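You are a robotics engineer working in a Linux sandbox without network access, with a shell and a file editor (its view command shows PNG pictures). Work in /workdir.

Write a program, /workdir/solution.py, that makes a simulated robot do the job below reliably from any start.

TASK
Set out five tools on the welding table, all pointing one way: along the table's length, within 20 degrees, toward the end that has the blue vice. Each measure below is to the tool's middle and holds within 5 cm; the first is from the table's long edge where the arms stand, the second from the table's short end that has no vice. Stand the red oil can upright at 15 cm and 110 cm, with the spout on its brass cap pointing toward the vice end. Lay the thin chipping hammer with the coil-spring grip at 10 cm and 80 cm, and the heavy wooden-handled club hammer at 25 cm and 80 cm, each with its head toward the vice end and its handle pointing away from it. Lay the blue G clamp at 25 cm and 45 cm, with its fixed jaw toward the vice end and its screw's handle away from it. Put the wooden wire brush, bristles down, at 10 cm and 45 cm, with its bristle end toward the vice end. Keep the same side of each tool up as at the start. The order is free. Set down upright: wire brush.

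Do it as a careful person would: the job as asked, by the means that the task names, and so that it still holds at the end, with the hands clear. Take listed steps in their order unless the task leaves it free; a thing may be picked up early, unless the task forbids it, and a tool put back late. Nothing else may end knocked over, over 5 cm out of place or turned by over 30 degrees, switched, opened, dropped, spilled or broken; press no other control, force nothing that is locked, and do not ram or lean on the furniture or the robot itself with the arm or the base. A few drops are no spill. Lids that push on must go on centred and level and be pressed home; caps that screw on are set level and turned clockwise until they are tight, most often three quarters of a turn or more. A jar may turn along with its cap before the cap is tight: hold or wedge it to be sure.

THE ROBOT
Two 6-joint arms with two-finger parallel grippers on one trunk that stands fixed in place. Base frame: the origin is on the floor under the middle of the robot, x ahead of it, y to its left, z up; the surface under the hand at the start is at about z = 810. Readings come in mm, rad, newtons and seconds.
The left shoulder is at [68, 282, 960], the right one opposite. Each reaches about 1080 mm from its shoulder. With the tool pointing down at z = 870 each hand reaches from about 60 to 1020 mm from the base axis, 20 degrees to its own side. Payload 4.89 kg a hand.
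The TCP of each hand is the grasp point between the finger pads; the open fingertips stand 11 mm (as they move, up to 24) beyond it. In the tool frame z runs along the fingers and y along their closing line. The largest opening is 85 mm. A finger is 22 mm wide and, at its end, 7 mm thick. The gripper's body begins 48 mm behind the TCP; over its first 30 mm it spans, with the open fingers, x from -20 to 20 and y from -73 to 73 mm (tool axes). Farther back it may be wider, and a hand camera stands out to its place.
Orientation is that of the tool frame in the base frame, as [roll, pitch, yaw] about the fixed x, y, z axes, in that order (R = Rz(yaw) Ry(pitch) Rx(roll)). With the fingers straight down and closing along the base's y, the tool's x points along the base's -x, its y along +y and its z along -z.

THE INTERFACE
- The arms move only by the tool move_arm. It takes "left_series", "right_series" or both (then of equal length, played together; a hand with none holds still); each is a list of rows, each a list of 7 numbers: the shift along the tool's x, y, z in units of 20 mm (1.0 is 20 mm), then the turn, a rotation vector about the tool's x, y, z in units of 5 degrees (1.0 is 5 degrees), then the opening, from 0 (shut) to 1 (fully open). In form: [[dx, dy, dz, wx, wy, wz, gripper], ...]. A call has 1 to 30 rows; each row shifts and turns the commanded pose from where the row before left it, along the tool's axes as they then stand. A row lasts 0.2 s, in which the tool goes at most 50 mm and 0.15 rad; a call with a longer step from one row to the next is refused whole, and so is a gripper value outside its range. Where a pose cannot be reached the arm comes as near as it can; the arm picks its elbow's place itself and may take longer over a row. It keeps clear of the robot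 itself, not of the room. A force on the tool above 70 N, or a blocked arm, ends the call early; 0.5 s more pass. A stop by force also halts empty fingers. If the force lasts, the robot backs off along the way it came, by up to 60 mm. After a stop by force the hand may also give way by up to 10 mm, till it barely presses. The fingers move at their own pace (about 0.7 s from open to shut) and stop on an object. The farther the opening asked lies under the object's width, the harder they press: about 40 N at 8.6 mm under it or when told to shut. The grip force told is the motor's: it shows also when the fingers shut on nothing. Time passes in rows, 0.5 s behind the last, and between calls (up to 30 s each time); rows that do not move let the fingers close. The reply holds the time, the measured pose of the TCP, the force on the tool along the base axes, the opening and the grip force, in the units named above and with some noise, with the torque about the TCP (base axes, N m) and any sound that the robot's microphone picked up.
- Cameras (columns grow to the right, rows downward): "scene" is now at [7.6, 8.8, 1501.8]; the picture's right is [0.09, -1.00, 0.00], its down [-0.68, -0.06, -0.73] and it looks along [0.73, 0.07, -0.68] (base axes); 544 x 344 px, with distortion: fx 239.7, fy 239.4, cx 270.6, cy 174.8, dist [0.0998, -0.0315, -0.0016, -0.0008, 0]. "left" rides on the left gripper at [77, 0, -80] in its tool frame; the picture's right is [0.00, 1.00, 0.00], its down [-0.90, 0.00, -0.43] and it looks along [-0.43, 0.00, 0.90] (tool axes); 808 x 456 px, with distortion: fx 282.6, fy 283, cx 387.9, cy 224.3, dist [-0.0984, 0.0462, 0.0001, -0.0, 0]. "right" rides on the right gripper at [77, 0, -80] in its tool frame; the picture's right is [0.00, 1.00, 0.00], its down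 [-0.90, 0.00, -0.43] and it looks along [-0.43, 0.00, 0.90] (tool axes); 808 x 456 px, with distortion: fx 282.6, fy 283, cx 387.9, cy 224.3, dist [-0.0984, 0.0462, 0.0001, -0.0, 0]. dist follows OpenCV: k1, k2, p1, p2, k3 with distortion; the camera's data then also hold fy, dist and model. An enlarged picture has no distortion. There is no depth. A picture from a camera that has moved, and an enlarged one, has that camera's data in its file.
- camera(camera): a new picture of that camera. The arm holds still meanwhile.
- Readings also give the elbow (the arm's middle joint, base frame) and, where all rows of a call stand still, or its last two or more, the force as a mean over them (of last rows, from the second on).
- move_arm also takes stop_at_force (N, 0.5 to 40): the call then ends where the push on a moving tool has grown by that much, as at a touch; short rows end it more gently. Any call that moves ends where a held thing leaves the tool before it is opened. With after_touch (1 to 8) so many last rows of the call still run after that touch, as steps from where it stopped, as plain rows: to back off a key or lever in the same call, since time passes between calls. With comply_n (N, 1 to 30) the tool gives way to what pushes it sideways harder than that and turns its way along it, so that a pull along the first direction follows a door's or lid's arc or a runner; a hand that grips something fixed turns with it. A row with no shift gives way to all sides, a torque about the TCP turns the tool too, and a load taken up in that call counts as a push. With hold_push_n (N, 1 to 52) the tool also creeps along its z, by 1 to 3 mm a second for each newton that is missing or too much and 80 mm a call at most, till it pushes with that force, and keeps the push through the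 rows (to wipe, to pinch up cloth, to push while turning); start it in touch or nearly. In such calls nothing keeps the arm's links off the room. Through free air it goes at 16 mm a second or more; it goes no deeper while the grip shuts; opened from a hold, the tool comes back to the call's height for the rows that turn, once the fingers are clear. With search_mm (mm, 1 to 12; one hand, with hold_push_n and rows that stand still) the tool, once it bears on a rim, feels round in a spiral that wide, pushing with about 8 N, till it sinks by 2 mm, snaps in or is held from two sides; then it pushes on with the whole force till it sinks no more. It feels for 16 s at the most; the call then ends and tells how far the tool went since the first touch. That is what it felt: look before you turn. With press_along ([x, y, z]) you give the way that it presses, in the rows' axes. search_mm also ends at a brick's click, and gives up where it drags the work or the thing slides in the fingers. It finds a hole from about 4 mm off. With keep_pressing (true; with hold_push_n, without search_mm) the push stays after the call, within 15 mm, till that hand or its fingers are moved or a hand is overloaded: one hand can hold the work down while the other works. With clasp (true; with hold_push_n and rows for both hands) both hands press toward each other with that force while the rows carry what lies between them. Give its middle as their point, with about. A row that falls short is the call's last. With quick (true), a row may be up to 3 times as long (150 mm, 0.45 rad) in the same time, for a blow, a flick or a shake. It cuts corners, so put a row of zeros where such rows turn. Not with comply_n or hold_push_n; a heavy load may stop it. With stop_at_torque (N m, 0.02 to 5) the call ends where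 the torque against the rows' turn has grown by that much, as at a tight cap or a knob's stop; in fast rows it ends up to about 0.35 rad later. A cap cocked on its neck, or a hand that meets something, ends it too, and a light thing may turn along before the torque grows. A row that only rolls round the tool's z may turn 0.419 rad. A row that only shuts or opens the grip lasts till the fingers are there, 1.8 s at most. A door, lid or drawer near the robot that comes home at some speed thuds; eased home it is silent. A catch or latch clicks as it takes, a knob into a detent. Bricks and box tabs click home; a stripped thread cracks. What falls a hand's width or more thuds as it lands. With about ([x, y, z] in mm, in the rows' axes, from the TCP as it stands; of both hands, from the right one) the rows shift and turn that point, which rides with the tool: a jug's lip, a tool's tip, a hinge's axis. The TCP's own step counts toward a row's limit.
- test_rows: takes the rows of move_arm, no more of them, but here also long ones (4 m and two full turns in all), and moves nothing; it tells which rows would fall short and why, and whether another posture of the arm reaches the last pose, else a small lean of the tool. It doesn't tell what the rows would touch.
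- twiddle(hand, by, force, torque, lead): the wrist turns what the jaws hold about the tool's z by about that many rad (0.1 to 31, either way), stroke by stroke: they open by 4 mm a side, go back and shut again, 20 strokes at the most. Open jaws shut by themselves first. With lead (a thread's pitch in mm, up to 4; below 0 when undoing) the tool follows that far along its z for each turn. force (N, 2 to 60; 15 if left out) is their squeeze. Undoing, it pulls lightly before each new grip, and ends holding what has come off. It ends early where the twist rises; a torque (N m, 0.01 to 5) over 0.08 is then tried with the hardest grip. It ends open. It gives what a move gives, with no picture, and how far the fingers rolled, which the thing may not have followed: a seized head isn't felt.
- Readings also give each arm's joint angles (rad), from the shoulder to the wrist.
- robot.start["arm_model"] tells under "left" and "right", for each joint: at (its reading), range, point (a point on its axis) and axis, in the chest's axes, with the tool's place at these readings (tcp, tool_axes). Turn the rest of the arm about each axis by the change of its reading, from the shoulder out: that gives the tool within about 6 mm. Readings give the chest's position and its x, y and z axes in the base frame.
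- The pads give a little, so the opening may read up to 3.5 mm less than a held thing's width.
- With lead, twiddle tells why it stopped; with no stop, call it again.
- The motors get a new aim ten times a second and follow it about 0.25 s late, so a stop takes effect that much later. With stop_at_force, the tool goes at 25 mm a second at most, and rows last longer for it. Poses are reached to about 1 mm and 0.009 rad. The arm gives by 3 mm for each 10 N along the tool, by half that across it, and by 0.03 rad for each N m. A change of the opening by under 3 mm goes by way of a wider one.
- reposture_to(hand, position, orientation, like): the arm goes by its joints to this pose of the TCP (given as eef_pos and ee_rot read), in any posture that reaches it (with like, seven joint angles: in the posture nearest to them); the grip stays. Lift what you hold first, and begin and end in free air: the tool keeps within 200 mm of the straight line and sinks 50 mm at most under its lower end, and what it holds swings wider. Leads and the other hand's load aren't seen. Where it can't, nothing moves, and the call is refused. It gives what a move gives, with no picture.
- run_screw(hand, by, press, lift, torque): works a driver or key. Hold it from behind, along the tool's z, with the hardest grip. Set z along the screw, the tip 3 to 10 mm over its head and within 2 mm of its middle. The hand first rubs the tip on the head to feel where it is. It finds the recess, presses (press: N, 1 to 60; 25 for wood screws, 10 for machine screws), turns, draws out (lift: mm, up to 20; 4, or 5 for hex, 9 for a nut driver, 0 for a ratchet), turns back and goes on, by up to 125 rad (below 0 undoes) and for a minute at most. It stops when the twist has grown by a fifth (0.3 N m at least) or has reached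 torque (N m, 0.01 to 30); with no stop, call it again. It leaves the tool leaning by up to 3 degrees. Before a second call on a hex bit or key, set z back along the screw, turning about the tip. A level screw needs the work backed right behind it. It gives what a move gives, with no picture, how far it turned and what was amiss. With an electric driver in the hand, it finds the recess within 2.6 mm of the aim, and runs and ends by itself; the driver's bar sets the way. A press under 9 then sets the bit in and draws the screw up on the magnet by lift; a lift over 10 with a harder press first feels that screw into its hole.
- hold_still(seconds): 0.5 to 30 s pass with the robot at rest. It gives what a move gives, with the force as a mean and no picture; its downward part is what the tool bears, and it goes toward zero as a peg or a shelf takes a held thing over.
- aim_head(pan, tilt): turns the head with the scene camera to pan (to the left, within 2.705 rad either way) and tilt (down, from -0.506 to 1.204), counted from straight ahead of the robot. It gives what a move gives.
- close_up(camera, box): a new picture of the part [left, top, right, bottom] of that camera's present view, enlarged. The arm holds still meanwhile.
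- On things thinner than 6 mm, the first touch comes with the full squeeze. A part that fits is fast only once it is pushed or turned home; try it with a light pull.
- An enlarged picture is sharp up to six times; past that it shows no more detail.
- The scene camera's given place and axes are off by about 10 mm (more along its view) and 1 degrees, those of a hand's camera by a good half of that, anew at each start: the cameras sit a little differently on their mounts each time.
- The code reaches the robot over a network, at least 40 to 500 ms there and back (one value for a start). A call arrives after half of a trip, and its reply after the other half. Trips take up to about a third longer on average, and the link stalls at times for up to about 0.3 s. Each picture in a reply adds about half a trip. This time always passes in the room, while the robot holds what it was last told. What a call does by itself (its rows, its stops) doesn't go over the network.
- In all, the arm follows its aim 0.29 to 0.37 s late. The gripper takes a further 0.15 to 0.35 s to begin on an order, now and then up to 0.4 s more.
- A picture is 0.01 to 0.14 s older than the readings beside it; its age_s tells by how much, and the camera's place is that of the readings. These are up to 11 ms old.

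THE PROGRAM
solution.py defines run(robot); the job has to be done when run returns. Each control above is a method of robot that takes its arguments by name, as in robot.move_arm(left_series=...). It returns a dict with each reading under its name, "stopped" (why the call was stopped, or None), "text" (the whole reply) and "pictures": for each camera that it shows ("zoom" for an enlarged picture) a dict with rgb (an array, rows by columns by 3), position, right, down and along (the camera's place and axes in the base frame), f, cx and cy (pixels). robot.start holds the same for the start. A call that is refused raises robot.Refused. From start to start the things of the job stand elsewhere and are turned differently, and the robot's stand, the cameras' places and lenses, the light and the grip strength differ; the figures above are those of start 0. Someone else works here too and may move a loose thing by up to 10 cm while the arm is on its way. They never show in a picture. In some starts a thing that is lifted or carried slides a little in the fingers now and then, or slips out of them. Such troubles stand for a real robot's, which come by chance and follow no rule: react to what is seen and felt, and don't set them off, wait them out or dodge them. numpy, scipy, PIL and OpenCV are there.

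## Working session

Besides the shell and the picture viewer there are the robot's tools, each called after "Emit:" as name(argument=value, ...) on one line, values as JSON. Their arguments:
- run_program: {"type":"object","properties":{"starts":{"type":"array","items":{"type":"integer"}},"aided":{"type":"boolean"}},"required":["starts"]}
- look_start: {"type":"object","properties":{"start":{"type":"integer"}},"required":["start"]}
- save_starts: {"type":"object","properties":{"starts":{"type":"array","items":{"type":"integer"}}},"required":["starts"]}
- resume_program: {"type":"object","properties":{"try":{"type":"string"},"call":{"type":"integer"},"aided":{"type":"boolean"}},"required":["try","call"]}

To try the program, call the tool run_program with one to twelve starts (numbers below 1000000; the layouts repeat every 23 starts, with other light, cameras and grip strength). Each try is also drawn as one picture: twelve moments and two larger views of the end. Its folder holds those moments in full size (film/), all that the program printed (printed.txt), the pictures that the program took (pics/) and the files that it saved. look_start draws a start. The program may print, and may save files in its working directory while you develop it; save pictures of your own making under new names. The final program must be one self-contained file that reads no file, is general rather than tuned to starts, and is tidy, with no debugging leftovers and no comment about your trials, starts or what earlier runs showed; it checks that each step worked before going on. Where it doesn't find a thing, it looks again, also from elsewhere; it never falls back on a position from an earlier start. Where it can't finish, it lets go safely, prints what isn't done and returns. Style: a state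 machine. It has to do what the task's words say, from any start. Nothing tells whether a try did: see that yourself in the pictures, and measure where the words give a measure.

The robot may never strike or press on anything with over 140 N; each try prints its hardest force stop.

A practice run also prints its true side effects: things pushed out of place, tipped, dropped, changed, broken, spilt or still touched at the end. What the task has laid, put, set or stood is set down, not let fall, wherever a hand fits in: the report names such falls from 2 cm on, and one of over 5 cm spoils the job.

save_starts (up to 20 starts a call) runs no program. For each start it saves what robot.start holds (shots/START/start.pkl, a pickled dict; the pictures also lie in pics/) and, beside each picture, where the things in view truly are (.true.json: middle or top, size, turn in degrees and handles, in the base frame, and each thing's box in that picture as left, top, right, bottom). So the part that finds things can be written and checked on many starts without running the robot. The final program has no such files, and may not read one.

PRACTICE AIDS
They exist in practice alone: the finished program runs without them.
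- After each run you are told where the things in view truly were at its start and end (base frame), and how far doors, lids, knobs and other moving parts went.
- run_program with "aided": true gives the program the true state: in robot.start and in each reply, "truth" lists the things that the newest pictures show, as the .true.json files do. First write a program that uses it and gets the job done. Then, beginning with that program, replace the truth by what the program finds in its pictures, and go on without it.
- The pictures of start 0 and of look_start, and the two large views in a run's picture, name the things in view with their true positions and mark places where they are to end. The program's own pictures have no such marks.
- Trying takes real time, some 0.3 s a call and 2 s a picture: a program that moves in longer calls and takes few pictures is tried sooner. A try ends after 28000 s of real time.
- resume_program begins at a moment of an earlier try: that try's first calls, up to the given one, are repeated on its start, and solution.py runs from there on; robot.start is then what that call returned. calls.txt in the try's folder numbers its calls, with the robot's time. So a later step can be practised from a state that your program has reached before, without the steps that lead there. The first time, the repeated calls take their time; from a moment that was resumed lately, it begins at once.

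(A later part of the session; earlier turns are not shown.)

```bash
cd /workdir && cat src/c_view.py src/d_find.py
```

```text
# ---------------------------------------------------------------- pictures

class View:
    """A hand camera's picture. Points are given as (x, y, height over the table)."""

    def __init__(self, picture, hand_pose, opening, mount_error):
        self.rgb = np.ascontiguousarray(picture["rgb"])
        self.size = np.array(self.rgb.shape[1::-1])
        self.matrix = np.array([[picture["f"], 0, picture["cx"]],
                                [0, picture.get("fy", picture["f"]), picture["cy"]], [0, 0, 1]])
        self.distortion = np.array(picture.get("dist", np.zeros(5)), float)
        self.given_eye = np.array(picture["position"]) - (0, 0, TABLE_Z)
        self.given_axes = np.column_stack([picture[k] for k in ("right", "down", "along")])
        self.hand_pose, self.opening = hand_pose, opening
        self.correct(mount_error)

    def camera(self, mount_error):
        """The camera's place and axes, given how far it sits off on its mount."""
        return (self.given_eye + self.given_axes @ mount_error[:3],
                self.given_axes @ Rotation.from_rotvec(mount_error[3:]).as_matrix())

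    def correct(self, mount_error):
        self.eye, self.axes = self.camera(mount_error)
        self.open_view = np.ones(self.rgb.shape[:2], np.uint8)
        self.blank_gripper()

    def project(self, points):
        seen = (np.asarray(points) - self.eye) @ self.axes
        depth = np.maximum(seen[..., 2], 1.0)
        x, y = (seen[..., 0] / depth).clip(-4, 4), (seen[..., 1] / depth).clip(-4, 4)
        k1, k2, p1, p2, k3 = self.distortion
        r2 = x * x + y * y
        gain = 1 + r2 * (k1 + r2 * (k2 + r2 * k3))
        bent = np.stack([x * gain + 2 * p1 * x * y + p2 * (r2 + 2 * x * x),
                         y * gain + 2 * p2 * x * y + p1 * (r2 + 2 * y * y)], -1)
        return (bent * self.matrix.diagonal()[:2] + self.matrix[:2, 2]).clip(-5000, 5000)

    def blank(self, corners):
        """Leaves out of account the part of the picture that a body with these corners covers."""
        if ((corners - self.eye) @ self.axes[:, 2]).min() > 5:
            cv2.fillConvexPoly(self.open_view, cv2.convexHull(self.project(corners).astype(np.int32)), 0)

    def blank_gripper(self):
        half, tip = self.opening / 2, fingertip_reach(self.opening)
        finger = box_corners((-13, 13, half - 1.5, half + 12, -35, tip + 1))
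        links = [(x, y, z) for x in (-20, 20)
                 for y, z in ((half, tip - 46), (half + 26, tip - 46), (72, -66), (14, -66))]
        body = box_corners((-20, 20, -45, 45, -66, -55))
        axes, tcp = tool_axes(self.hand_pose), self.hand_pose[:3] - (0, 0, TABLE_Z)
        for part, side in itertools.product((finger, links, body), (1, -1)):
            self.blank(tcp + (np.array(part) * (1, side, 1)) @ axes.T)

    def from_above(self, image, grid, height=0.0):
        """The image redrawn on a level plane, and where on that plane it shows anything."""
        to_plane = np.array([[0, grid.cell, grid.origin[0]], [grid.cell, 0, grid.origin[1]], [0, 0, height]])
        to_plane[:, 2] -= self.eye
        maps = cv2.initUndistortRectifyMap(self.matrix, self.distortion, np.linalg.inv(self.axes.T @ to_plane),
                                           np.eye(3), grid.shape[::-1], cv2.CV_32FC1)
        return (cv2.remap(image, *maps, cv2.INTER_LINEAR, borderMode=cv2.BORDER_REPLICATE),
                cv2.remap(self.open_view, *maps, cv2.INTER_NEAREST) > 0)

    @cached_property
    def logs(self):
        """The logarithms of the colours, balanced so that the table is grey."""
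        logs = np.log(self.rgb.astype(np.float32) + 12)
        table = logs[::4, ::4][(self.open_view[::4, ::4] > 0) & (self.rgb[::4, ::4].max(-1) < 245)]
        table = table[table[:, 1] >= np.median(table[:, 1])]
        return logs - np.median(table - table[:, 1:2], axis=0)

    def scale(self, height):
        """About how many pixels a mm takes up at that height."""
        return self.matrix[0, 0] / max(self.eye[2] - height, 80)


def blur(image, sigma):
    return cv2.GaussianBlur(image, (0, 0), sigma)


def shrink(mask, cells):
    return cv2.erode(mask.astype(np.uint8), np.ones((2 * cells + 1,) * 2, np.uint8), borderValue=0) > 0


def peak_offset(before, at, after):
    """Where a parabola through three neighbouring values peaks, from the middle one."""
    return 0.5 * (before - after) / np.minimum(before - 2 * at + after, -1e-9)


def calibrate(views):
    """The camera's error on its mount (shift, turn), from table marks seen in several views.

    Returns None where too few marks agree on it."""
    grid, patch, search = Grid([(250, -750), (1100, 850)], 1.5), 9, 15
    plans = []
    for view in views:
        grey, shown = view.from_above(view.logs.mean(-1), grid)
        plans.append((blur(grey, 0.8) - blur(grey, 4), shrink(shown, patch + search)))
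    pairs = []
    for i, j in itertools.combinations(range(len(views)), 2):
        (first, shown_first), (second, shown_second) = plans[i], plans[j]
        marks = cv2.goodFeaturesToTrack(first.clip(-0.1, 0.1), 120, 0.02, 14,
                                        mask=(shown_first & shown_second).astype(np.uint8))
        found = []
        for c, r in ([] if marks is None else marks[:, 0].astype(int)):
            wide = patch + search
            fit = cv2.matchTemplate(second[r - wide:r + wide + 1, c - wide:c + wide + 1],
                                    first[r - patch:r + patch + 1, c - patch:c + patch + 1], cv2.TM_CCOEFF_NORMED)
            a, b = np.unravel_index(fit.argmax(), fit.shape)
            if fit[a, b] > 0.7 and 0 < a < 2 * search and 0 < b < 2 * search:
                found.append((r, c, r + a - search + peak_offset(*fit[a - 1:a + 2, b]),
                              c + b - search + peak_offset(*fit[a, b - 1:b + 2])))
        if found:
            rays = [(np.column_stack([grid.point(*cells), np.zeros(len(found))]) - view.eye) @ view.axes
                    for view, cells in zip((views[i], views[j]), np.transpose(found).reshape(2, 2, -1))]
            pairs.append((i, j, *rays))
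    if len(pairs) < len(views):
        return None

    def gaps(mount_error):
        cameras = [view.camera(mount_error) for view in views]

        def on_table(k, rays):
            eye, axes = cameras[k]
            rays = rays @ axes.T
            return eye[:2] - rays[:, :2] * eye[2] / rays[:, 2:]
        return np.vstack([on_table(i, a) - on_table(j, b) for i, j, a, b in pairs])

    spread = np.array([6, 6, 6, 0.012, 0.012, 0.012])
    error = np.zeros(6)
    for scale in (5.0, 2.0, 0.7):
        error = least_squares(lambda e: np.append(gaps(e), e / spread), error,
                              x_scale=spread, loss="cauchy", f_scale=scale).x
    agreeing = np.linalg.norm(gaps(error), axis=1) < 2
    return error if agreeing.sum() > 100 else None




# ---------------------------------------------------------------- finding the tools

# By colour: the weights of an edge on the outline, of that colour inside it, and of that colour outside it.
EVIDENCE = np.array([[0.5, 0.5, -0.5]] * 4 + [[1.0, -0.5, 0.0], [0.0, 1.0, -1.0]], np.float32)
DOUBT = 0.25
ALL_DIRECTIONS = rad(np.arange(0, 360, 4))


def ramp(value, low, high):
    return ((value - low) / (high - low)).clip(0, 1)


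def edges_and_colours(logs, scale):
    """From a picture's log colours: its edges, as complex numbers of twice the gradient's
    angle, and one layer for each colour of the tools (for steel: for any other colour)."""
    grey, red, blue = logs[..., 1], logs[..., 0] - logs[..., 1], logs[..., 2] - logs[..., 1]
    slopes = [cv2.Sobel(layer, -1, 1, 0) + 1j * cv2.Sobel(layer, -1, 0, 1) for layer in (grey, 1.5 * red, 1.5 * blue)]
    edges = sum(s * s for s in slopes) / (sum(s.real ** 2 + s.imag ** 2 for s in slopes) + 0.1)
    reds = ramp(red + 0.7 * np.minimum(blue, 0), 0.18, 0.35)
    woods, blues = ramp(red - blue, 0.12, 0.28) * (1 - reds), ramp(blue - red, 0.15, 0.3)
    spread = max(1.0, 3 * scale)
    busy = blur(np.abs(edges), spread) - np.hypot(blur(edges.real, spread), blur(edges.imag, spread))
    return edges, np.stack([woods, reds, blues, ramp(blue - red, 0.0, 0.12),
                            np.maximum(np.maximum(woods, reds), blues), ramp(busy, 0.15, 0.5)])


def view_layers(view, height):
    scale = view.scale(height)
    return edges_and_colours(blur(view.logs, max(0.5, 0.8 * scale)), scale)


def rough_places(outline, views, grid, directions, count=6):
    """The likeliest places of an outline, from the views redrawn from above."""
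    pad, sectors = int(150 / grid.cell), 24
    levels = np.rint(outline["centre"][:, 2] / 10).astype(int)

    @cache
    def plan(level):
        height = outline["centre"][levels == level, 2].mean()
        edges, colours, seen = 0, 0, 0
        for view in views:
            logs, shown = view.from_above(blur(view.logs, 0.35 * grid.cell * view.scale(height)), grid, height)
            shown = shrink(shown, 1).astype(np.float32)
            e, c = edges_and_colours(logs, 1 / grid.cell)
            edges, colours, seen = edges + e * shown, colours + c * shown, seen + shown
        return [layer / np.maximum(seen, 1) for layer in (edges, colours, seen)]

    @cache
    def probe_scores(level, colour, sector):
        edges, colours, seen = plan(level)
        edge, inner, outer = EVIDENCE[colour]
        angle = 2 * np.pi * sector / sectors
        out = np.array([np.sin(angle), -np.cos(angle)]) / grid.cell
        inside, outside = (np.roll(colours[colour], np.rint(-mm * out).astype(int), (0, 1)) for mm in (-4, 5))
        fit = edge * (edges * np.exp(2j * angle)).real + inner * inside + outer * outside - DOUBT * seen
        return np.pad(fit.astype(np.float32), pad)

    angles = np.arctan2(outline["along"][:, 1], outline["along"][:, 0])
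    rims = outline["centre"][:, :2] + outline["wide"][:, None] * np.column_stack([np.sin(angles), -np.cos(angles)])
    scores = np.zeros((len(directions), *grid.shape), np.float32)
    for score, direction in zip(scores, directions):
        corners = np.rint(put((0, 0, direction), rims) / grid.cell).astype(int) + pad
        sector = np.rint((angles + direction) / (2 * np.pi) * sectors).astype(int) % sectors
        for (row, column), *kind in zip(corners, levels, outline["colour"], sector):
            score += probe_scores(*kind)[row:row + grid.shape[0], column:column + grid.shape[1]]
    places = []
    for _ in range(count):
        k, row, column = np.unravel_index(scores.argmax(), scores.shape)
        places.append(np.append(grid.point(row, column), wrap(directions[k])))
        near = int(15 / grid.cell)
        scores[np.abs(wrap(directions - directions[k])) < rad(15),
               max(row - near, 0):row + near + 1, max(column - near, 0):column + near + 1] = -np.inf
    return places


def evidence(outline, view, layers, places):
    """For each place and probe: how well the view bears the outline out, and whether it shows the probe."""
    centres, alongs = put(places, outline["centre"]), turn(places, outline["along"])
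    out = np.cross(centres - view.eye, alongs)
    out /= np.linalg.norm(out, axis=-1, keepdims=True)
    stand_off = np.hypot(outline["wide"] * np.hypot(out[..., 0], out[..., 1]), outline["high"] * out[..., 2])
    rim = centres + out * stand_off[..., None]
    on, ahead, inside, outside = view.project([rim, rim + alongs, rim - 4 * out, rim + 5 * out])
    along = (ahead - on) @ (1, 1j)

    def cells(pixels):
        column, row = np.moveaxis(np.rint(pixels).astype(int).clip(0, view.size - 1), -1, 0)
        return row, column
    edges, colours = layers
    edge, inner, outer = EVIDENCE[outline["colour"]].T
    fit = (-edge * (edges[cells(on)] * np.exp(-2j * np.angle(along))).real
           + inner * colours[(outline["colour"], *cells(inside))] + outer * colours[(outline["colour"], *cells(outside))])
    shown = (view.open_view[cells(on)] > 0) & ((on > 1) & (on < view.size - 2)).all(-1)
    return fit * shown, shown


@dataclass
class Sighting:
    place: np.ndarray
    fit: float      # how well the probes that are in view agree, up to 1
    share: float    # the share of the probes that are in view

    @property
    def weight(self):
        return (self.fit - DOUBT) * self.share


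def refine(outline, views, layers, place):
    """Moves a rough place to where the outline fits the views best."""
    offsets = np.array(list(itertools.product((0, -1, 1), repeat=3)), float)
    for step in (3, 3, 2, 2, 1, 1, 0.5):
        places = place + turn(place, offsets * step * (1.5, 1, 0.01))
        fits, shown = np.sum([evidence(outline, v, l, places) for v, l in zip(views, layers)], axis=0)
        in_view = (shown > 0).all(0)
        fit = (fits / np.maximum(shown, 1))[:, in_view].sum(1) / max(in_view.sum(), 1)
        place = places[fit.argmax()]
    return Sighting(place, fit.max(), in_view.mean())


def sightings(outline, views, grid, directions):
    """The likeliest places of an outline within a grid, the best first."""
    height = np.median(outline["centre"][:, 2])
    layers = [view_layers(view, height) for view in views]
    found = [refine(outline, views, layers, place) for place in rough_places(outline, views, grid, directions)]
    return sorted(found, key=lambda sighting: -sighting.weight)
```

```bash
cd /workdir && cat src/e_table.py src/f_arm.py
```

```text
# ---------------------------------------------------------------- the table and what stands on it

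@dataclass
class Table:
    corner: np.ndarray    # where the near edge meets the short end without the vice
    inward: np.ndarray    # from the near edge across the table
    to_vice: np.ndarray   # along the table's length

    def place(self, from_edge, from_end):
        """The place at these measures, pointing toward the vice end."""
        return np.append(self.corner + from_edge * self.inward + from_end * self.to_vice,
                         np.arctan2(self.to_vice[1], self.to_vice[0]))

    def measures(self, points):
        return (np.asarray(points)[..., :2] - self.corner) @ np.column_stack([self.inward, self.to_vice])


def mean_from_above(views, images, grid, height):
    """The mean of the views' images on a level plane; 0 where none shows it."""
    total, seen = 0, 0
    for view, image in zip(views, images):
        plan, shown = view.from_above(image, grid, height)
        total, seen = total + plan * shown, seen + shown
    return total / np.maximum(seen, 1)


def find_table(views):
    """Finds the table as the light, grey field beside the dark floor, and its vice as the
    widest blue patch. Returns None where one of them isn't plain."""
    grid = Grid([(150, -1400), (1100, 1400)], 2.5)
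    plans = [view.from_above(blur(view.logs @ np.float32([-0.7, 0.5, 1.2]), 0.8), grid) for view in views]
    seen = np.array([shrink(shown, 2) for _, shown in plans])
    slopes = np.array([np.tanh(np.gradient(light) / np.float32(0.04)) for light, _ in plans])
    slopes = (slopes * seen[:, None]).sum(0) / np.maximum(seen.sum(0), 1)

    def best_edge(starts, runs, inward):
        """Of the lines from these starts along this run, the one that is lightest toward `inward`."""
        rise = np.tensordot(inward, slopes, 1)[grid.index(starts[:, None] + runs)].mean(1)
        return rise.max(), starts[rise.argmax()]

    edges = []
    for angle in rad(np.arange(-10, 10.1, 0.25)):
        inward, left = turn((0, 0, angle), np.eye(2))
        edges.append((*best_edge(np.outer(np.arange(200, 600), (1, 0)), np.outer(np.arange(-500, 500, 5), left), inward),
                      inward, left))
    edge_rise, on_edge, inward, left = max(edges, key=lambda edge: edge[0])

    blue = mean_from_above(views, [ramp(view.logs[..., 2] - view.logs[..., 0], 0.2, 0.4) for view in views], grid, 30)
    patches = cv2.blur(cv2.erode(blue, np.ones((9, 9), np.uint8)), (30, 30))
    cells = grid.point(*np.indices(grid.shape))
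    ends = []
    for to_vice in (left, -left):
        end_rise, corner = best_edge(on_edge - np.outer(np.arange(450, 1000), to_vice),
                                     np.outer(np.arange(10, 550, 5), inward), to_vice)
        table = Table(corner, inward, to_vice)
        from_edge, from_end = np.moveaxis(table.measures(cells), -1, 0)
        vice = patches[(from_edge > 0) & (from_edge < 500) & (from_end > 1300)].max(initial=0)
        ends.append((min(edge_rise, end_rise) > 0.6 and vice > 0.25, vice, table))
    plain, _, table = max(ends, key=lambda end: end[:2])
    return table if plain else None


def measure_heights(views, grid):
    """How high things stand over each cell. A point in space counts as solid where the views
    agree on its pattern better than elsewhere along their rays, or all see it red or copper."""
    levels = np.arange(0, 200, 7.0)
    images = [blur(np.dstack([view.logs.mean(-1), ramp(view.logs[..., 0] - view.logs[..., 1], 0.2, 0.35)]), 0.7)
              for view in views]
    agreement, redness = [], []
    for level in levels:
        total, own, red, seen = 0, 0, 0, 0
        for view, image in zip(views, images):
            plan, shown = view.from_above(image, grid, level)
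            shown = shrink(shown, 2).astype(np.float32)
            pattern = plan[..., 0] - blur(plan[..., 0], 1.5)
            pattern *= shown / np.sqrt(blur(pattern ** 2, 1.5) + 0.0004)
            total, own, red, seen = total + pattern, own + pattern ** 2, red + plan[..., 1] * shown, seen + shown
        pairs = np.maximum(seen * (seen - 1), 2)
        agreement.append(blur((total ** 2 - own) / np.sqrt(pairs * np.maximum(pairs, 42)), 2))
        redness.append(red / np.maximum(seen, 3))
    rivals, rays = np.zeros_like(agreement), np.zeros_like(agreement)
    for view in views:
        row, column = (view.eye[:2] - grid.origin) / grid.cell
        to_table = [np.array([[k, 0, column * (1 - k)], [0, k, row * (1 - k)]]) for k in view.eye[2] / (view.eye[2] - levels)]
        best = np.max([cv2.warpAffine(layer, warp, grid.shape[::-1]) for layer, warp in zip(agreement, to_table)], 0)
        best *= view.from_above(view.open_view, grid)[1]
        for k, warp in enumerate(to_table):
            rival = cv2.warpAffine(best, cv2.invertAffineTransform(warp), grid.shape[::-1])
            rivals[k] += rival
            rays[k] += rival > 0
    heights = levels[:, None, None]
    matched = agreement > np.maximum(0.19 + heights / 1200, 0.8 * rivals / np.maximum(rays, 1))
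    thin, broad = (cv2.morphologyEx((matched * heights).max(0), cv2.MORPH_OPEN, np.ones((k, k), np.uint8)) for k in (3, 5))
    return np.max([np.minimum(thin, 45), broad, ((np.array(redness) > 0.6) * heights).max(0)], 0).astype(np.float32)


class Obstacles:
    """How high things stand over the table: the tools at these places, and other things if given."""

    def __init__(self, grid, places, margin, other_things=0.0):
        self.grid = grid
        heights = np.zeros(grid.shape, np.float32) + other_things
        for tool, place in places:
            np.maximum.at(heights, grid.index(put(place, tool.solid)), tool.solid[:, 3])
        size = 2 * int(margin / grid.cell) + 1
        self.heights = cv2.dilate(heights, cv2.getStructuringElement(cv2.MORPH_ELLIPSE, (size, size)))

    def overlap(self, places, body):
        """How far things reach up past each point of a body's underside, at these places."""
        return (self.heights[self.grid.index(put(places, body))] - body[:, 2]).clip(0)

    def lift(self, places, body):
        """How far a body has to be lifted at these places to be clear."""
        return self.overlap(places, body).max(-1)


# ---------------------------------------------------------------- the arms

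FULLY_OPEN = 85.0
TRAVEL_Z = TABLE_Z + 250
# For the left hand, as (x, y, z, heading); mirrored for the right. The first is where it rests.
LOOKOUTS = [(450, 620, 1170, 0), (470, 430, 1190, 0), (470, 170, 1190, 0), (640, 70, 1170, rad(70)),
            (760, 120, 1170, 0), (760, 260, 1170, 0), (750, 400, 1170, 0), (610, 520, 1170, rad(-70))]


class Setback(Exception):
    """A step didn't work; the text says what was seen or felt."""


class Arm:
    def __init__(self, robot, side):
        self.robot, self.side = robot, side
        self.mirror = 1 if side == "left" else -1
        self.base = np.array([60.0, 420.0 * self.mirror])
        self.lookouts = [np.array([x, self.mirror * y, z, self.mirror * heading, 0, 0]) for x, y, z, heading in LOOKOUTS]
        self.mount_error = None
        self.asked_opening = FULLY_OPEN
        self.read(robot.start, 0.0)

    def read(self, reply, heading):
        """Takes over the readings; the heading is counted in the turn nearest to the given one."""
        axes = Rotation.from_euler("xyz", reply[f"{self.side}_ee_rot"]).as_matrix()
        angles = Rotation.from_matrix(axes @ FINGERS_DOWN).as_euler("ZYX")
        angles[0] = heading + wrap(angles[0] - heading)
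        self.pose = np.append(reply[f"{self.side}_eef_pos"], angles)
        self.opening = reply[f"{self.side}_opening"]

    def rows(self, poses, step, swing):
        """The rows that lead through these poses, and the pose after each."""
        path = [self.pose]
        for pose in poses:
            change = pose - path[-1]
            count = max(1, int(np.ceil(max(np.linalg.norm(change[:3]) / step, np.abs(change[3:]).sum() / swing))))
            path.extend(np.linspace(path[-1], pose, count + 1)[1:])
        path.append(path[-1])
        rows = []
        for before, after in zip(path, path[1:]):
            back = tool_axes(before).T
            rows.append([*(back @ (after - before)[:3] / 20).tolist(),
                         *(Rotation.from_matrix(back @ tool_axes(after)).as_rotvec() / rad(5)).tolist(),
                         float(self.asked_opening / FULLY_OPEN)])
        return rows, path[1:]

    def reaches(self, poses):
        rows, _ = self.rows(poses, 400, 1.0)
        return "every row is in reach" in self.robot.test_rows(**{f"{self.side}_series": rows[:30]})["text"]

    def play(self, poses, step, swing, **options):
        """Goes through the poses and comes to rest. Returns why it was stopped, or None."""
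        rows, path = self.rows(poses, step, swing)
        for first in range(0, len(rows), 30):
            reply = self.robot.move_arm(**{f"{self.side}_series": rows[first:first + 30]}, **options)
            self.read(reply, np.mean([pose[3] for pose in path[first:first + 30]]))
            if reply["stopped"]:
                return reply["stopped"]
        return None

    def move(self, poses, step=45, swing=0.14):
        stopped = self.play(poses, step, swing)
        if stopped:
            raise Setback(stopped)

    def feel_toward(self, pose, force):
        """Creeps toward a pose until the hand meets something. Returns whether it did."""
        return self.play([pose], 5, 0.03, stop_at_force=force) is not None

    def set_opening(self, opening):
        self.asked_opening = min(opening, FULLY_OPEN)
        self.play([self.pose], 1, 1)

    def aloft(self, pose, z=TRAVEL_Z):
        """A pose above the given one, clear of all on the table, drawn in as far as the arm's reach asks."""
        out = pose[:2] - self.base
        farthest = 790 - 0.5 * (z - TRAVEL_Z)
        return np.array([*(self.base + out * min(1, farthest / np.linalg.norm(out))), max(pose[2], z), *pose[3:]])

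    def way_to(self, pose):
        """The poses that lead the empty hand up, across and down to a pose."""
        return [self.aloft(self.pose), self.aloft(pose), pose]

    def rest(self):
        if np.linalg.norm((self.pose - self.lookouts[0])[:3]) > 20:
            self.move(self.way_to(self.lookouts[0]))

    def look(self):
        picture = self.robot.camera(camera=self.side)["pictures"][self.side]
        return View(picture, self.pose, self.opening, np.zeros(6) if self.mount_error is None else self.mount_error)

    def look_from(self, poses):
        views = []
        for pose in poses:
            self.move([self.aloft(self.pose), pose])
            views.append(self.look())
        return views
```

```bash
cd /workdir && cat src/g_plan.py src/h_job.py
```

```text
# ---------------------------------------------------------------- grasps and ways

CLEARANCE = 22.0


def raised(pose, lift):
    return pose + np.array([0, 0, lift, 0, 0, 0])


@dataclass(frozen=True)
class Grasp:
    tool: Tool
    flip: float      # of the hand against the tool: 0 or half a turn
    shift: float     # of the grip along the tool
    opening: float
    pitch: float
    roll: float

    @cached_property
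    def grip(self):
        return np.add(self.tool.grip, (self.shift, 0, abs(np.sin(self.roll)) * self.opening / 2))

    def pose(self, place, lift=0.0, back=0.0):
        """The hand's pose for the tool at this place; `back` is counted along the tool."""
        x, y, z = put(place, self.grip - (back, 0, 0))
        return np.array([x, y, TABLE_Z + z + lift, place[2] + self.flip,
                         self.pitch - self.tool.lean * np.cos(self.flip), self.roll])

    def place(self, pose):
        """The tool's place for the hand at this pose."""
        direction = pose[3] - self.flip
        return np.append(pose[:2] - turn((0, 0, direction), self.grip[:2]), direction)

    def likeness(self, other):
        shared = 0.8 * (self.opening == other.opening) + 0.5 * (self.flip == other.flip) + 0.4 * (self.shift == other.shift)
        return shared * (self.tool is other.tool)

    def underside(self, opening, back=0.0):
        """The lowest points of the fingers, palm, wrist and camera, in the tool's frame."""
        half, tip = opening / 2, fingertip_reach(opening)
        side = box_points([(-11, 11, half, half + 8, tip, 0), (-11, 11, half + 8, half + 14, tip - 8, 0),
                           (-20, 20, half, half + 26, tip - 40, 0), (-20, 20, 0, 73, -48, 0),
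                           (-40, 40, 0, 40, -78, 0), (40, 100, 0, 25, -55, 0)])[:, :3]
        pose = self.pose(np.zeros(3), back=back)
        return pose[:3] - (0, 0, TABLE_Z) + np.vstack([side, side * (1, -1, 1)]) @ tool_axes(pose).T


def grasps(tool):
    """All ways to take a tool, each with a cost for how far it departs from the plain one."""
    leans = [(0, 0)] if tool.lean else [(0, 0), (rad(15), 0), (rad(-15), 0), (0, rad(10)), (0, rad(-10))]
    for flip, shift, spare, lean in itertools.product((0, np.pi), {0, tool.play, -tool.play / 2}, (tool.spare, 12), leans):
        yield (abs(shift) / 50 + 0.5 * (spare < tool.spare) + 8 * any(lean),
               Grasp(tool, flip, shift, tool.width + spare, *lean))


def plan_way(grasp, start, end, table, obstacles):
    """The poses that carry a tool from start to end: round other things where it can, and as low as they allow."""
    body = np.vstack([grasp.tool.solid[:, :3], grasp.underside(grasp.tool.width)])
    middle = table.measures((start + end) / 2)
    bends = [table.place(*middle)] + [table.place(from_edge, max(middle[1] + aside, 100))
                                      for from_edge in range(100, 451, 70) for aside in range(-280, 281, 70)]
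    bends = np.array([(x, y, direction) for x, y, _ in bends for direction in np.linspace(start[2], end[2], 3)])
    ways = np.concatenate([np.linspace(start, bends, 16, axis=1), np.linspace(bends, end, 16, axis=1)[:, 1:]], 1)
    lifts = maximum_filter1d(np.array([obstacles.lift(way, body) for way in ways]), 3, axis=1)
    lengths = np.linalg.norm(np.diff(ways, axis=1) * (1, 1, 100), axis=2)
    best = np.argmin((lengths * (1 + (lifts[:, 1:] + lifts[:, :-1]) / 25)).sum(1) + 5 * lifts.max(1))
    return [grasp.pose(place, lift + CLEARANCE) for place, lift in zip(ways[best], lifts[best])]


# ---------------------------------------------------------------- the job

MOST_TRIES = 10      # for each tool
MOST_SURVEYS = 4
HOVER, LOW = 100.0, 45.0


class Job:
    """A state machine: each state is a method that returns the next state, or None at the end.

    survey -> choose -> plan -> approach -> descend -> grip -> carry -> set_down -> inspect -> choose ... -> review

    A step that doesn't work leads to recover and from there to relocate."""

    def __init__(self, robot):
        self.robot = robot
        self.arms = [Arm(robot, "right"), Arm(robot, "left")]
        self.table = self.grid = self.other_things = None
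        self.places = {}            # of the tools, as last seen
        self.surveys = self.setbacks = 0
        self.tries = Counter()      # by tool
        self.failed_grasps = []
        self.tool = self.target = self.arm = self.grasp = self.way = None

    def run(self):
        state = self.survey
        while state:
            try:
                state = state()
            except (Setback, self.robot.Refused) as setback:
                print(f"{self.tool.name if self.tool else 'Looking around'}: {setback}")
                self.setbacks += 1
                state = self.recover if self.setbacks < 30 else None
        self.finish()

    # What is known

    def goal(self, tool):
        return self.table.place(*tool.goal)

    def in_place(self, tool):
        if tool not in self.places:
            return False
        off = self.places[tool] - self.goal(tool)
        return np.abs(off[:2]).max() < 28 and abs(wrap(off[2])) < rad(11)

    def waiting(self):
        return [tool for tool in TOOLS
                if tool in self.places and not self.in_place(tool) and self.tries[tool] < MOST_TRIES]

    def others(self, tool):
        return [(other, place) for other, place in self.places.items() if other is not tool]

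    def obstacles(self, tool, margin):
        return Obstacles(self.grid, self.others(tool), margin, self.other_things)

    def sight(self, tool, views, grid, directions=ALL_DIRECTIONS):
        """The best sighting of a tool that isn't another tool taken for it."""
        others = Obstacles(self.grid, self.others(tool), 8)
        return next((sighting for sighting in sightings(tool.outline, views, grid, directions)
                     if (others.overlap(sighting.place, tool.solid) > 0).mean() < 0.5), Sighting(np.zeros(3), 0, 0))

    def spot(self, tool, views, grid=None):
        """Looks for a tool, near its last place unless a grid is given, and notes where it is."""
        sighting = self.sight(tool, views, grid or self.around(tool))
        seen = sighting.fit > tool.least_fit and sighting.share > 0.6
        if seen:
            self.places[tool] = sighting.place
        return seen

    def around(self, tool):
        return Grid(self.places[tool][:2] + np.array([(-240, -240), (240, 240)]), 2.5)

    def has_moved(self, before, after, along, across):
        """Whether the tool's grip lies so much elsewhere at one place than at the other."""
        shift = turn(-before, put(after, self.grasp.grip) - put(before, self.grasp.grip))
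        return abs(shift[0]) > along or abs(shift[1]) > across or abs(wrap(after[2] - before[2])) > rad(9)

    def holds(self):
        return abs(self.arm.opening - self.tool.width) < 6

    def check_hold(self):
        if not self.holds():
            raise Setback(f"the fingers stand at {self.arm.opening:.0f} mm, not at its {self.tool.width:.0f} mm")

    # The states

    def survey(self):
        """Looks at the table from many sides, each time from other places, and finds all that is on it."""
        self.tool = None
        aside = np.array([-20, 25 * (-1) ** self.surveys, -10, 0.1, 0, 0]) * self.surveys
        self.surveys += 1
        for arm in self.arms:
            arm.rest()
        views = []
        for arm in self.arms:
            seen = arm.look_from([pose + aside for pose in arm.lookouts])
            arm.rest()
            if arm.mount_error is None:
                arm.mount_error = calibrate(seen)
            if arm.mount_error is not None:
                for view in seen:
                    view.correct(arm.mount_error)
                views += seen
        if all(arm.mount_error is not None for arm in self.arms):
            self.table = self.table or find_table(views)
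        if not self.table:
            return self.survey if self.surveys < MOST_SURVEYS else None

        corners = [self.table.place(from_edge, from_end) for from_edge in (-60, 720) for from_end in (-40, 1550)]
        self.grid, self.places = Grid(corners, 2.5), {}
        for tool in TOOLS:
            self.spot(tool, views, Grid(corners, 3.5))
        for (tool, place), view in itertools.product(self.places.items(), views):
            for box in tool.boxes:
                view.blank(put(place, box_corners(box, 5)))
        on_table = self.table.measures(self.grid.point(*np.indices(self.grid.shape))).min(-1) > 20
        under_tools = Obstacles(self.grid, self.places.items(), 10).heights
        self.other_things = measure_heights(views, self.grid) * on_table * ((under_tools == 0) | (under_tools > 100))
        return self.choose

    def choose(self):
        """Picks a tool whose place is free, or else one to be put out of the way."""
        if len(self.places) < len(TOOLS) and self.surveys < MOST_SURVEYS:
            return self.survey
        waiting = self.waiting()
        nudges = sorted(itertools.product((0, -8, 8, -16, 16), repeat=2), key=np.linalg.norm)
        for tool in waiting:
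            others = Obstacles(self.grid, self.others(tool), 15)
            for nudge in nudges:
                target = self.table.place(*np.add(tool.goal, nudge))
                if others.lift(target, tool.solid) == 0:
                    self.tool, self.target = tool, target
                    return self.plan
        for tool in waiting:
            goals = [(other, self.goal(other)) for other in waiting if other is not tool]
            if Obstacles(self.grid, goals, 15).lift(self.places[tool], tool.solid) > 0:
                taken = Obstacles(self.grid, goals + self.others(tool), 25, self.other_things)
                spots = np.array([(*self.table.place(from_edge, from_end)[:2], direction)
                                  for from_edge in range(100, 451, 25) for from_end in range(150, 1201, 25)
                                  for direction in (self.goal(tool)[2], self.places[tool][2])])
                spots = spots[taken.lift(spots, tool.solid) == 0]
                if len(spots):
                    self.tool = tool
                    self.target = spots[np.linalg.norm((spots - self.places[tool])[:, :2], axis=1).argmin()]
                    return self.plan
        return self.review

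    def plan(self):
        """Picks the arm and the grasp: clear of other things, with little turning, and in reach all the way."""
        tool, place = self.tool, self.places[self.tool]
        self.tries[tool] += 1
        close, wide = self.obstacles(tool, 3), self.obstacles(tool, 20)
        options = []
        for cost, grasp in grasps(tool):
            hand = grasp.underside(grasp.opening, tool.slide)
            cost += np.sqrt(close.overlap([place, self.target], hand).sum() / 10) + wide.lift(place, hand) / 50
            cost += sum(grasp.likeness(failed) for failed in self.failed_grasps)
            first = wrap(place[2] + grasp.flip)
            last = wrap(self.target[2] + grasp.flip)
            for arm, heading in itertools.product(self.arms, (first, first - 2 * np.pi * np.sign(first))):
                stretch = max(np.linalg.norm(spot[:2] - arm.base) for spot in (place, self.target))
                if abs(heading) < rad(215) and stretch < 1050:
                    options.append((cost + stretch / 200 + 0.6 * abs(heading) + 0.5 * abs(last - heading), arm, grasp,
                                    np.append(place[:2], heading - grasp.flip), np.append(self.target[:2], last - grasp.flip)))
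        for _, arm, grasp, start, end in sorted(options, key=lambda option: option[0])[:60]:
            for other in self.arms:
                if other is not arm:
                    other.rest()
            way = plan_way(grasp, start, end, self.table, wide)
            if arm.reaches([*arm.way_to(grasp.pose(start, LOW + 25, tool.slide)), grasp.pose(start),
                            *way[::5], grasp.pose(end), grasp.pose(end, HOVER)]):
                self.arm, self.grasp, self.places[tool], self.target = arm, grasp, start, end
                return self.approach
        print(f"{tool.name}: out of reach")
        self.tries[tool] = MOST_TRIES
        return self.choose

    def approach(self):
        """Goes over the tool and looks at it closely."""
        tool, planned = self.tool, self.places[self.tool]
        way = self.arm.way_to(self.grasp.pose(planned, HOVER, tool.slide))
        if not self.arm.reaches(way):
            way = self.arm.way_to(self.grasp.pose(planned, LOW + 25, tool.slide))
        self.arm.move(way)
        if not self.spot(tool, [self.arm.look()]):
            raise Setback("not seen under the hand")
        place = self.places[tool]
        place[2] = planned[2] + wrap(place[2] - planned[2])
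        return self.choose if self.has_moved(planned, place, 15, 15) else self.descend

    def descend(self):
        """Lowers the open fingers round the tool, feeling for a touch and watching that it stays put."""
        tool, place = self.tool, self.places[self.tool]
        self.arm.move([np.append(self.grasp.pose(place, 0, tool.slide)[:2], self.arm.pose[2:])])
        self.arm.set_opening(self.grasp.opening)
        for lift in (LOW, 0):
            if self.arm.feel_toward(self.grasp.pose(place, lift, tool.slide), 6):
                self.failed_grasps.append(self.grasp)
                raise Setback("the hand met something on its way down")
            sighting = self.sight(tool, [self.arm.look()], self.around(tool), place[2] + rad(np.arange(-24, 25, 4)))
            if sighting.fit < tool.least_fit - 0.2 or self.has_moved(place, sighting.place, 28, 10):
                raise Setback("no longer seen between the fingers")
        return self.grip

    def grip(self):
        if self.tool.slide:
            self.arm.set_opening(self.tool.width + 10)
            self.arm.feel_toward(self.grasp.pose(self.places[self.tool]), 12)
        self.arm.set_opening(0)
        if not self.holds():
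            self.failed_grasps.append(self.grasp)
        self.check_hold()
        return self.carry

    def carry(self):
        way = plan_way(self.grasp, self.places[self.tool], self.target, self.table, self.obstacles(self.tool, 20))
        for leg in [way[:1], way[1:11], way[11:21], way[21:], [self.grasp.pose(self.target, CLEARANCE)]]:
            self.arm.move(leg, step=22, swing=0.1)
            self.check_hold()
        return self.set_down

    def set_down(self):
        """Lowers the tool until the table bears it, and lets go."""
        if not self.arm.feel_toward(self.grasp.pose(self.target, -12), max(2.5, 0.8 * self.tool.weight)):
            raise Setback("no table felt under it")
        self.check_hold()
        self.let_go()
        return self.inspect

    def inspect(self):
        return self.choose if self.spot(self.tool, [self.arm.look()]) else self.relocate

    def let_go(self):
        """Opens the fingers and draws them up from the tool."""
        if self.arm.asked_opening == 0:
            self.places[self.tool] = self.grasp.place(self.arm.pose)
            self.arm.set_opening(self.grasp.opening)
        if self.tool.slide:
            self.arm.move([self.arm.pose - np.append(turn(self.places[self.tool], (5, 0, 0)), (0, 0, 0))])
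        self.arm.move([raised(self.arm.pose, max(0, self.grasp.pose(np.zeros(3), HOVER)[2] - self.arm.pose[2]))], step=25)
        self.arm.set_opening(FULLY_OPEN)

    def put_down_here(self):
        """Lowers whatever the shut fingers still hold until it is borne, and lets go."""
        if self.arm.asked_opening == 0 and self.arm.opening > 4:
            depth = self.arm.pose[2] - self.grasp.pose(np.zeros(3), -5)[2]
            self.arm.feel_toward(raised(self.arm.pose, -depth), max(2.5, 0.8 * self.tool.weight))
        self.let_go()

    def recover(self):
        if not (self.tool and self.grasp and self.grasp.tool is self.tool):
            return self.survey if self.surveys < MOST_SURVEYS else None
        self.put_down_here()
        return self.relocate

    def relocate(self):
        """Looks for the tool again from higher up, and from elsewhere if need be."""
        arm, views = self.arm, []
        over = np.array([*self.places[self.tool][:2], 0, arm.pose[3], 0, 0])
        for aside in ((0, 0, 0, 0), (0, 90, 0, -0.5), (-60, -90, 0, -1)):
            pose = over + np.append(aside, (0, 0)) * (1, 1, 1, np.copysign(1, over[3]), 1, 1)
            views += arm.look_from([arm.aloft(pose, TRAVEL_Z + 50)])
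            if self.spot(self.tool, views):
                return self.choose
        del self.places[self.tool]
        return self.choose

    def review(self):
        """Looks at all the tools once more, with the hands clear of them."""
        self.tool, views = None, []
        before = self.waiting()
        for arm in self.arms:
            arm.rest()
        for arm in self.arms:
            views += arm.look_from(arm.lookouts[1:3])
            arm.rest()
        for tool in list(self.places):
            if not self.spot(tool, views):
                del self.places[tool]
        lost = len(self.places) < len(TOOLS) and self.surveys < MOST_SURVEYS
        return self.choose if lost or self.waiting() != before else None

    def finish(self):
        """Leaves the hands empty and clear, and tells what isn't done."""
        try:
            if self.arm and self.arm.asked_opening < FULLY_OPEN:
                self.put_down_here()
            for arm in self.arms:
                arm.rest()
        except (Setback, self.robot.Refused) as setback:
            print(f"The hands did not get to their rest: {setback}")
        left = [tool.name + ("" if tool in self.places else " (not found)") for tool in TOOLS if not self.in_place(tool)]
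        print("Not done: " + ", ".join(left) if left else "All five tools are set out.")


def run(robot):
    Job(robot).run()
```

```bash
cd /workdir && cat src/a_base.py src/b_tools.py; cat dev/build.sh dev/harness.py dev/summ.py
```

```text
import itertools
from collections import Counter
from dataclasses import dataclass
from functools import cache, cached_property

import cv2
import numpy as np
from scipy.ndimage import maximum_filter1d
from scipy.optimize import least_squares
from scipy.spatial.transform import Rotation

rad = np.radians
TABLE_Z = 810.0
FINGERS_DOWN = np.diag([-1.0, 1.0, -1.0])


# ---------------------------------------------------------------- geometry
# Lengths are in mm. A place on the table is (x, y, direction) in the base frame.
# A hand pose is (x, y, z, heading, pitch, roll), the angles counted from "fingers down".

def wrap(angle):
    return (angle + np.pi) % (2 * np.pi) - np.pi


def put(places, points):
    """Carries points from a thing's own frame to the base frame, for one place or an array
    of them. Columns after x and y stay as they are."""
    places, points = np.asarray(places, float), np.asarray(points, float)
    x, y, direction = (places[..., k].reshape(places.shape[:-1] + (1,) * (points.ndim - 1)) for k in range(3))
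    c, s = np.cos(direction), np.sin(direction)
    moved = np.broadcast_to(points, places.shape[:-1] + points.shape).copy()
    moved[..., 0] = x + c * points[..., 0] - s * points[..., 1]
    moved[..., 1] = y + s * points[..., 0] + c * points[..., 1]
    return moved


def turn(places, vectors):
    """Like put, for directions."""
    return put(np.multiply(places, (0, 0, 1)), vectors)


def tool_axes(pose):
    return Rotation.from_euler("ZYX", pose[3:]).as_matrix() @ FINGERS_DOWN


def fingertip_reach(opening):
    """How far the fingertips stand beyond the TCP."""
    return np.interp(opening, [0, 21, 39, 59, 85], [24, 24, 22.7, 19, 11])


class Grid:
    """A raster over the table: rows run along the base's x, columns along its y."""

    def __init__(self, corners, cell):
        corners = np.asarray(corners, float)[:, :2]
        self.origin, self.cell = corners.min(0), cell
        self.shape = tuple(int(span / cell) + 1 for span in np.ptp(corners, axis=0))

    def index(self, points):
        cells = np.rint((np.asarray(points)[..., :2] - self.origin) / self.cell).astype(int)
        return cells[..., 0].clip(0, self.shape[0] - 1), cells[..., 1].clip(0, self.shape[1] - 1)

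    def point(self, row, column):
        return self.origin + self.cell * np.stack([row, column], -1)




# ---------------------------------------------------------------- the tools
# A tool's own frame has its origin on the table under the tool's middle, and x the way
# that the tool is to point.

WOOD, RED, BLUE, BLUISH, STEEL, COIL = range(6)
PROBE = np.dtype([("centre", float, 3), ("along", float, 3), ("wide", float), ("high", float), ("colour", int)])


def probes(colour, centres, along, wide, high):
    """Spots on a tool's outline. The outline runs `along`, with the tool on its left, and
    stands off from the centre by an oval cross-section of half-axes `wide` and `high`."""
    made = np.zeros(len(centres), PROBE)
    made["centre"], made["wide"], made["high"], made["colour"] = centres, wide, high, colour
    made["along"] = along / np.linalg.norm(along, axis=-1, keepdims=True)
    return made


def bar(colour, spine, high=None, ends=()):
    """The outline of a bar through the points (x, y, z, half width); round unless `high` is given."""
    spine = np.array(spine, float)
    run = np.append(0, np.linalg.norm(np.diff(spine[:, :3], axis=0), axis=1).cumsum())
    stations = np.linspace(0, run[-1], int(run[-1] / 10) + 2)
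    joints = np.column_stack([np.interp(stations, run, column) for column in spine.T])
    middles, along = (joints[1:] + joints[:-1]) / 2, np.diff(joints[:, :3], axis=0)
    sides = [probes(colour, middles[:, :3], way * along, middles[:, 3], high or middles[:, 3]) for way in (1, -1)]
    for end in ends:
        out = along[end] / np.linalg.norm(along[end]) * (1 if end else -1)
        across, half = np.cross((0, 0, 1), out), joints[end, 3]
        centres = joints[end, :3] - 4 * out + np.outer(np.linspace(-0.4, 0.4, 4), half * across)
        sides.append(probes(colour, centres, across, 4, 0.9 * (high or half)))
    return np.concatenate(sides)


def drum(colour, x, radius, bottom, top):
    """The outline of an upright cylinder."""
    around = [(x, 0, angle) for angle in np.arange(0, 2 * np.pi, 10 / radius)]
    return probes(colour, put(around, (radius, 0, (bottom + top) / 2)), turn(around, (0, 1, 0)), 0, (top - bottom) / 2)


def box_corners(box, margin=0.0):
    """The corners of a box (x from, x to, y from, y to, z from, z to)."""
    return np.array(list(itertools.product(*(np.reshape(box, (3, 2)) + (-margin, margin)))))


def box_points(boxes):
    """Upright columns (x, y, z from, z to) that fill these boxes."""
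    return np.array([(x, y, z0, z1) for x0, x1, y0, y1, z0, z1 in boxes
                     for x in np.linspace(x0, x1, int((x1 - x0) / 10) + 2)
                     for y in np.linspace(y0, y1, int((y1 - y0) / 10) + 2)])


@dataclass(eq=False)
class Tool:
    name: str
    goal: tuple           # from the near edge, and from the end without the vice
    outline: list         # probes
    least_fit: float      # of the outline, to count as seen
    boxes: list           # the room it takes up
    grip: tuple           # where the TCP goes; the fingers close along y
    width: float          # between the fingers
    weight: float         # N
    spare: float = 30.0   # the opening beyond its width, where there is room
    play: float = 0.0     # how far the grip may be moved along it
    lean: float = 0.0     # of the hand, back from its tip
    slide: float = 0.0    # of the open fingers toward its head, which then cannot tip down

    def __post_init__(self):
        self.outline = np.concatenate(self.outline)
        self.solid = box_points(self.boxes)


TOOLS = [
    Tool("oil can", goal=(150, 1100), grip=(-29, 0, 118), width=40, weight=3.5, spare=35, lean=rad(18),
         boxes=[(-66, 12, -39, 39, 0, 95), (-93, -7, -20, 20, 15, 140), (-20, 93, -5, 5, 140, 186)],
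         least_fit=0.5, outline=[
             drum(RED, -27.5, 39, 0, 65),
             bar(RED, [(-68, 0, 102, 7), (-82, 0, 99, 7), (-91, 0, 88, 7)], high=1),
             bar(STEEL, [(-42, 0, 126, 6), (-88, 0, 124, 6)], high=1),
             bar(WOOD, [(-20, 0, 148, 4.5), (-5, 0, 165, 4.3), (15, 0, 177, 4), (40, 0, 182, 3.5),
                        (65, 0, 182.5, 3), (93, 0, 180, 2)])]),
    Tool("chipping hammer", goal=(100, 800), grip=(12, -2.4, 27), width=10, weight=4, spare=35,
         boxes=[(-125, -12, -15, 10, 0, 25), (-12, 105, -8, 3, 5, 17), (105, 126, -72, 72, 0, 22)],
         least_fit=0.48, outline=[
             bar(COIL, [(-122, -2.4, 12, 12), (-16, -2.4, 12, 12)]),
             bar(STEEL, [(-10, -2.4, 11, 5), (103, -2.4, 11, 5)]),
             bar(STEEL, [(115.7, -42.7, 21, 10), (115.7, 37.7, 21, 10)], high=0.5, ends=[0, -1]),
             bar(STEEL, [(115.7, -46, 11, 8.5), (115.7, -72, 11, 5)], ends=[-1]),
             bar(STEEL, [(115.7, 41, 11, 8), (115.7, 70, 11, 2)])]),
    Tool("wire brush", goal=(100, 450), grip=(35, 0, 44), width=30, weight=1.2, spare=25, play=30,
         boxes=[(-137, 15, -12, 12, 10, 40), (15, 133, -16, 16, 0, 40)],
         least_fit=0.68, outline=[
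             bar(WOOD, [(-137, 0, 32.5, 9), (-120, 0, 32.5, 12), (-15, 0, 32.5, 9.5), (15, 0, 32.5, 15.5),
                        (118, 0, 32.5, 15.5), (133, 0, 32.5, 10)], high=8, ends=[0, -1])]),
    Tool("club hammer", goal=(250, 800), grip=(82, 0, 27), width=26, weight=11, slide=16,
         boxes=[(-130, 90, -16, 16, 0, 36), (90, 130, -47, 47, 0, 40)],
         least_fit=0.56, outline=[
             bar(WOOD, [(-130, 0, 17, 16.5), (-40, 0, 18, 15.5), (55, 0, 20, 12), (90, 0, 20, 13)], ends=[0, -1]),
             bar(BLUISH, [(110, -46, 37, 19), (110, 46, 37, 19)], high=3, ends=[0, -1])]),
    Tool("G clamp", goal=(250, 450), grip=(8, 38, 27), width=22, weight=5, spare=28,
         boxes=[(-50, 97, 27, 49, 0, 27), (-54, -26, -34, 27, 0, 27), (72, 97, -34, 27, 0, 27),
                (-102, 28, -30, -14, 5, 20), (-99, -90, -49, 13, 5, 20)],
         least_fit=0.56, outline=[
             bar(BLUE, [(-39, -33, 13, 12), (-38, 14, 13, 10.5), (-31, 31.5, 13, 10.5), (-14, 38.5, 13, 10.5),
                        (61, 38.5, 13, 10.5), (78, 31.5, 13, 10.5), (85, 14, 13, 10.5), (85, -20, 13, 10.5)]),
             bar(STEEL, [(-24, -21.7, 13, 5.5), (22, -21.7, 13, 5.5)]),
             bar(STEEL, [(-90, -21.7, 13, 5.5), (-56, -21.7, 13, 5.5)]),
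             bar(STEEL, [(-94.7, -49, 13, 3), (-94.7, 12, 13, 3)])]),
]
cd /workdir; cat src/*.py > solution.py; [ "$1" = dev ] && cat dev/harness.py >> solution.py; python -c "import solution" && wc -l solution.py; rm -rf __pycache__


# ---- development harness (not part of the final program)
import pickle, time, traceback
LOG = []; PICS = []; TRUTH = {}; NOW = [0.0, None]
class Proxy:
    def __init__(s, r): s.r = r; s.start = r.start; s.Refused = r.Refused; s.note(r.start)
    def note(s, rep):
        NOW[0] = rep.get('time', NOW[0])
        if 'left_eef_pos' in rep: NOW[1] = rep
        for t in rep.get('truth', []) or []: TRUTH[t['name']] = t
        return rep
    def __getattr__(s, k):
        def call(**kw):
            rep = s.note(getattr(s.r, k)(**kw))
            if k == 'test_rows' and 'every row' not in rep['text']: LOG.append('      unreachable ' + rep['text'][:140])
            if k == 'camera': s.pic = rep['pictures'][kw['camera']]
            return rep
        return call
def f1(a): return np.round(np.asarray(a, float) * ([1, 1, 57.3] if len(a) == 3 else [1, 1, 1, 57.3, 57.3, 57.3])).astype(int).tolist()
def true_place(tool):
    t = TRUTH.get(tool.name.lower())
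    return None if t is None else np.array([*t['centre'][:2], wrap(rad(t['yaw'] + (180 if tool.name == 'oil can' else 0)))])
STATE = ['']
_look = Arm.look
def look(self):
    v = _look(self); p = dict(self.robot.pic); p['rgb'] = cv2.imencode('.png', p['rgb'])[1]
    PICS.append(dict(tag=STATE[0], hand=self.side, pic=p, pose=self.pose, opening=self.opening, truth=dict(TRUTH))); return v
Arm.look = look
_sight = Job.sight
def sight(self, tool, views, grid, *a):
    s = _sight(self, tool, views, grid, *a); tp = true_place(tool)
    LOG.append('      #%d sight %s %s fit %.2f share %.2f %s' % (len(PICS) - 1, tool.name, f1(s.place), s.fit, s.share,
               '' if tp is None else 'err %s' % f1(np.append(turn(-tp, s.place - tp)[:2], wrap(s.place[2] - tp[2])))))
    return s
Job.sight = sight
def traced(name):
    f = getattr(Job, name)
    def g(self):
        STATE[0] = name + (' ' + self.tool.name.lower() if self.tool and name not in ('survey', 'review') else ''); t0 = time.time()
        try: return f(self)
        except Setback as e: LOG.append('  !! %s' % e); raise
        finally:
            x = ''
            if name == 'plan' and self.grasp: x = '%s flip %.0f shift %.0f open %.0f lean %.2f %.2f from %s to %s' % (self.arm.side, self.grasp.flip, self.grasp.shift, self.grasp.opening, self.grasp.pitch, self.grasp.roll, f1(self.places[self.tool]), f1(self.target))
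            elif name == 'survey' and self.table: x = 'corner %s' % self.table.corner.round(); pickle.dump((self.grid.origin, self.other_things), open('heights.pkl', 'wb'))
            elif name in ('grip', 'carry', 'set_down', 'descend', 'recover'):
                a = self.arm; t = TRUTH.get(self.tool.name.lower(), {}) if self.tool else {}
                x = 'pose %s open %.1f grip %.0f F %s tilt %s' % (f1(a.pose), a.opening, NOW[1][a.side + '_grasp_force'], NOW[1][a.side + '_ft_force'], t.get('tilt'))
            if name != 'choose': LOG.append('%6.1f %s %s (%.0fs)' % (NOW[0], STATE[0], x, time.time() - t0))
    setattr(Job, name, g)
for n in 'survey choose plan approach descend grip carry set_down inspect recover relocate review'.split(): traced(n)
_way = plan_way
def plan_way(grasp, start, end, table, obstacles):
    w = _way(grasp, start, end, table, obstacles)
    if STATE[0].startswith('carry'): LOG.append('      lifts %s bend %s' % ([int(p[2] - TABLE_Z - grasp.grip[2]) for p in w[::2]], f1(grasp.place(w[15]))))
    return w
def run(robot):
    job = Job(Proxy(robot))
    try: job.run()
    except Exception: LOG.append(traceback.format_exc()); raise
    finally:
        pickle.dump(PICS, open('pics.pkl', 'wb')); pickle.dump({a.side: a.mount_error for a in job.arms}, open('mounts.pkl', 'wb')); open('log.txt', 'w').write('\n'.join(LOG) + '\n')
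import sys,glob,re
for d in sorted(glob.glob('/workdir/runs/%s_*'%sys.argv[1]),key=lambda d:int(d.split('start')[1])):
    L=open(d+'/log.txt').read().split('\n'); lifts=[max(eval(re.search(r'lifts (\[.*?\])',l)[1])) for l in L if 'lifts' in l]
    fits={}
    for l in L:
        m=re.search(r'sight (\w+).* fit ([\d.]+)',l)
        if m: fits.setdefault(m[1],[]).append(float(m[2]))
    print(d.split('/')[-1],'lifts',lifts,'tilts',[t for t in re.findall(r'carry.*tilt (\d+)','\n'.join(L)) if int(t)>3],'minfit',[min(v) for v in fits.values()],'unreach',sum('unreachable' in l for l in L),'plans',sum(' plan ' in l for l in L))
    for i,l in enumerate(L):
        m=re.search(r'err \[(.*)\]',l)
        if m and (abs(eval(m[1])[0])>10 or abs(eval(m[1])[1])>5 or abs(eval(m[1])[2])>4): print('   ',l.strip())
        if '!!' in l and len(sys.argv)>2: print('   ',l.strip()[:60],'|',L[i+1].strip()[:90])
        if 'Traceback' in l: print('\n'.join(L[i:]))
```

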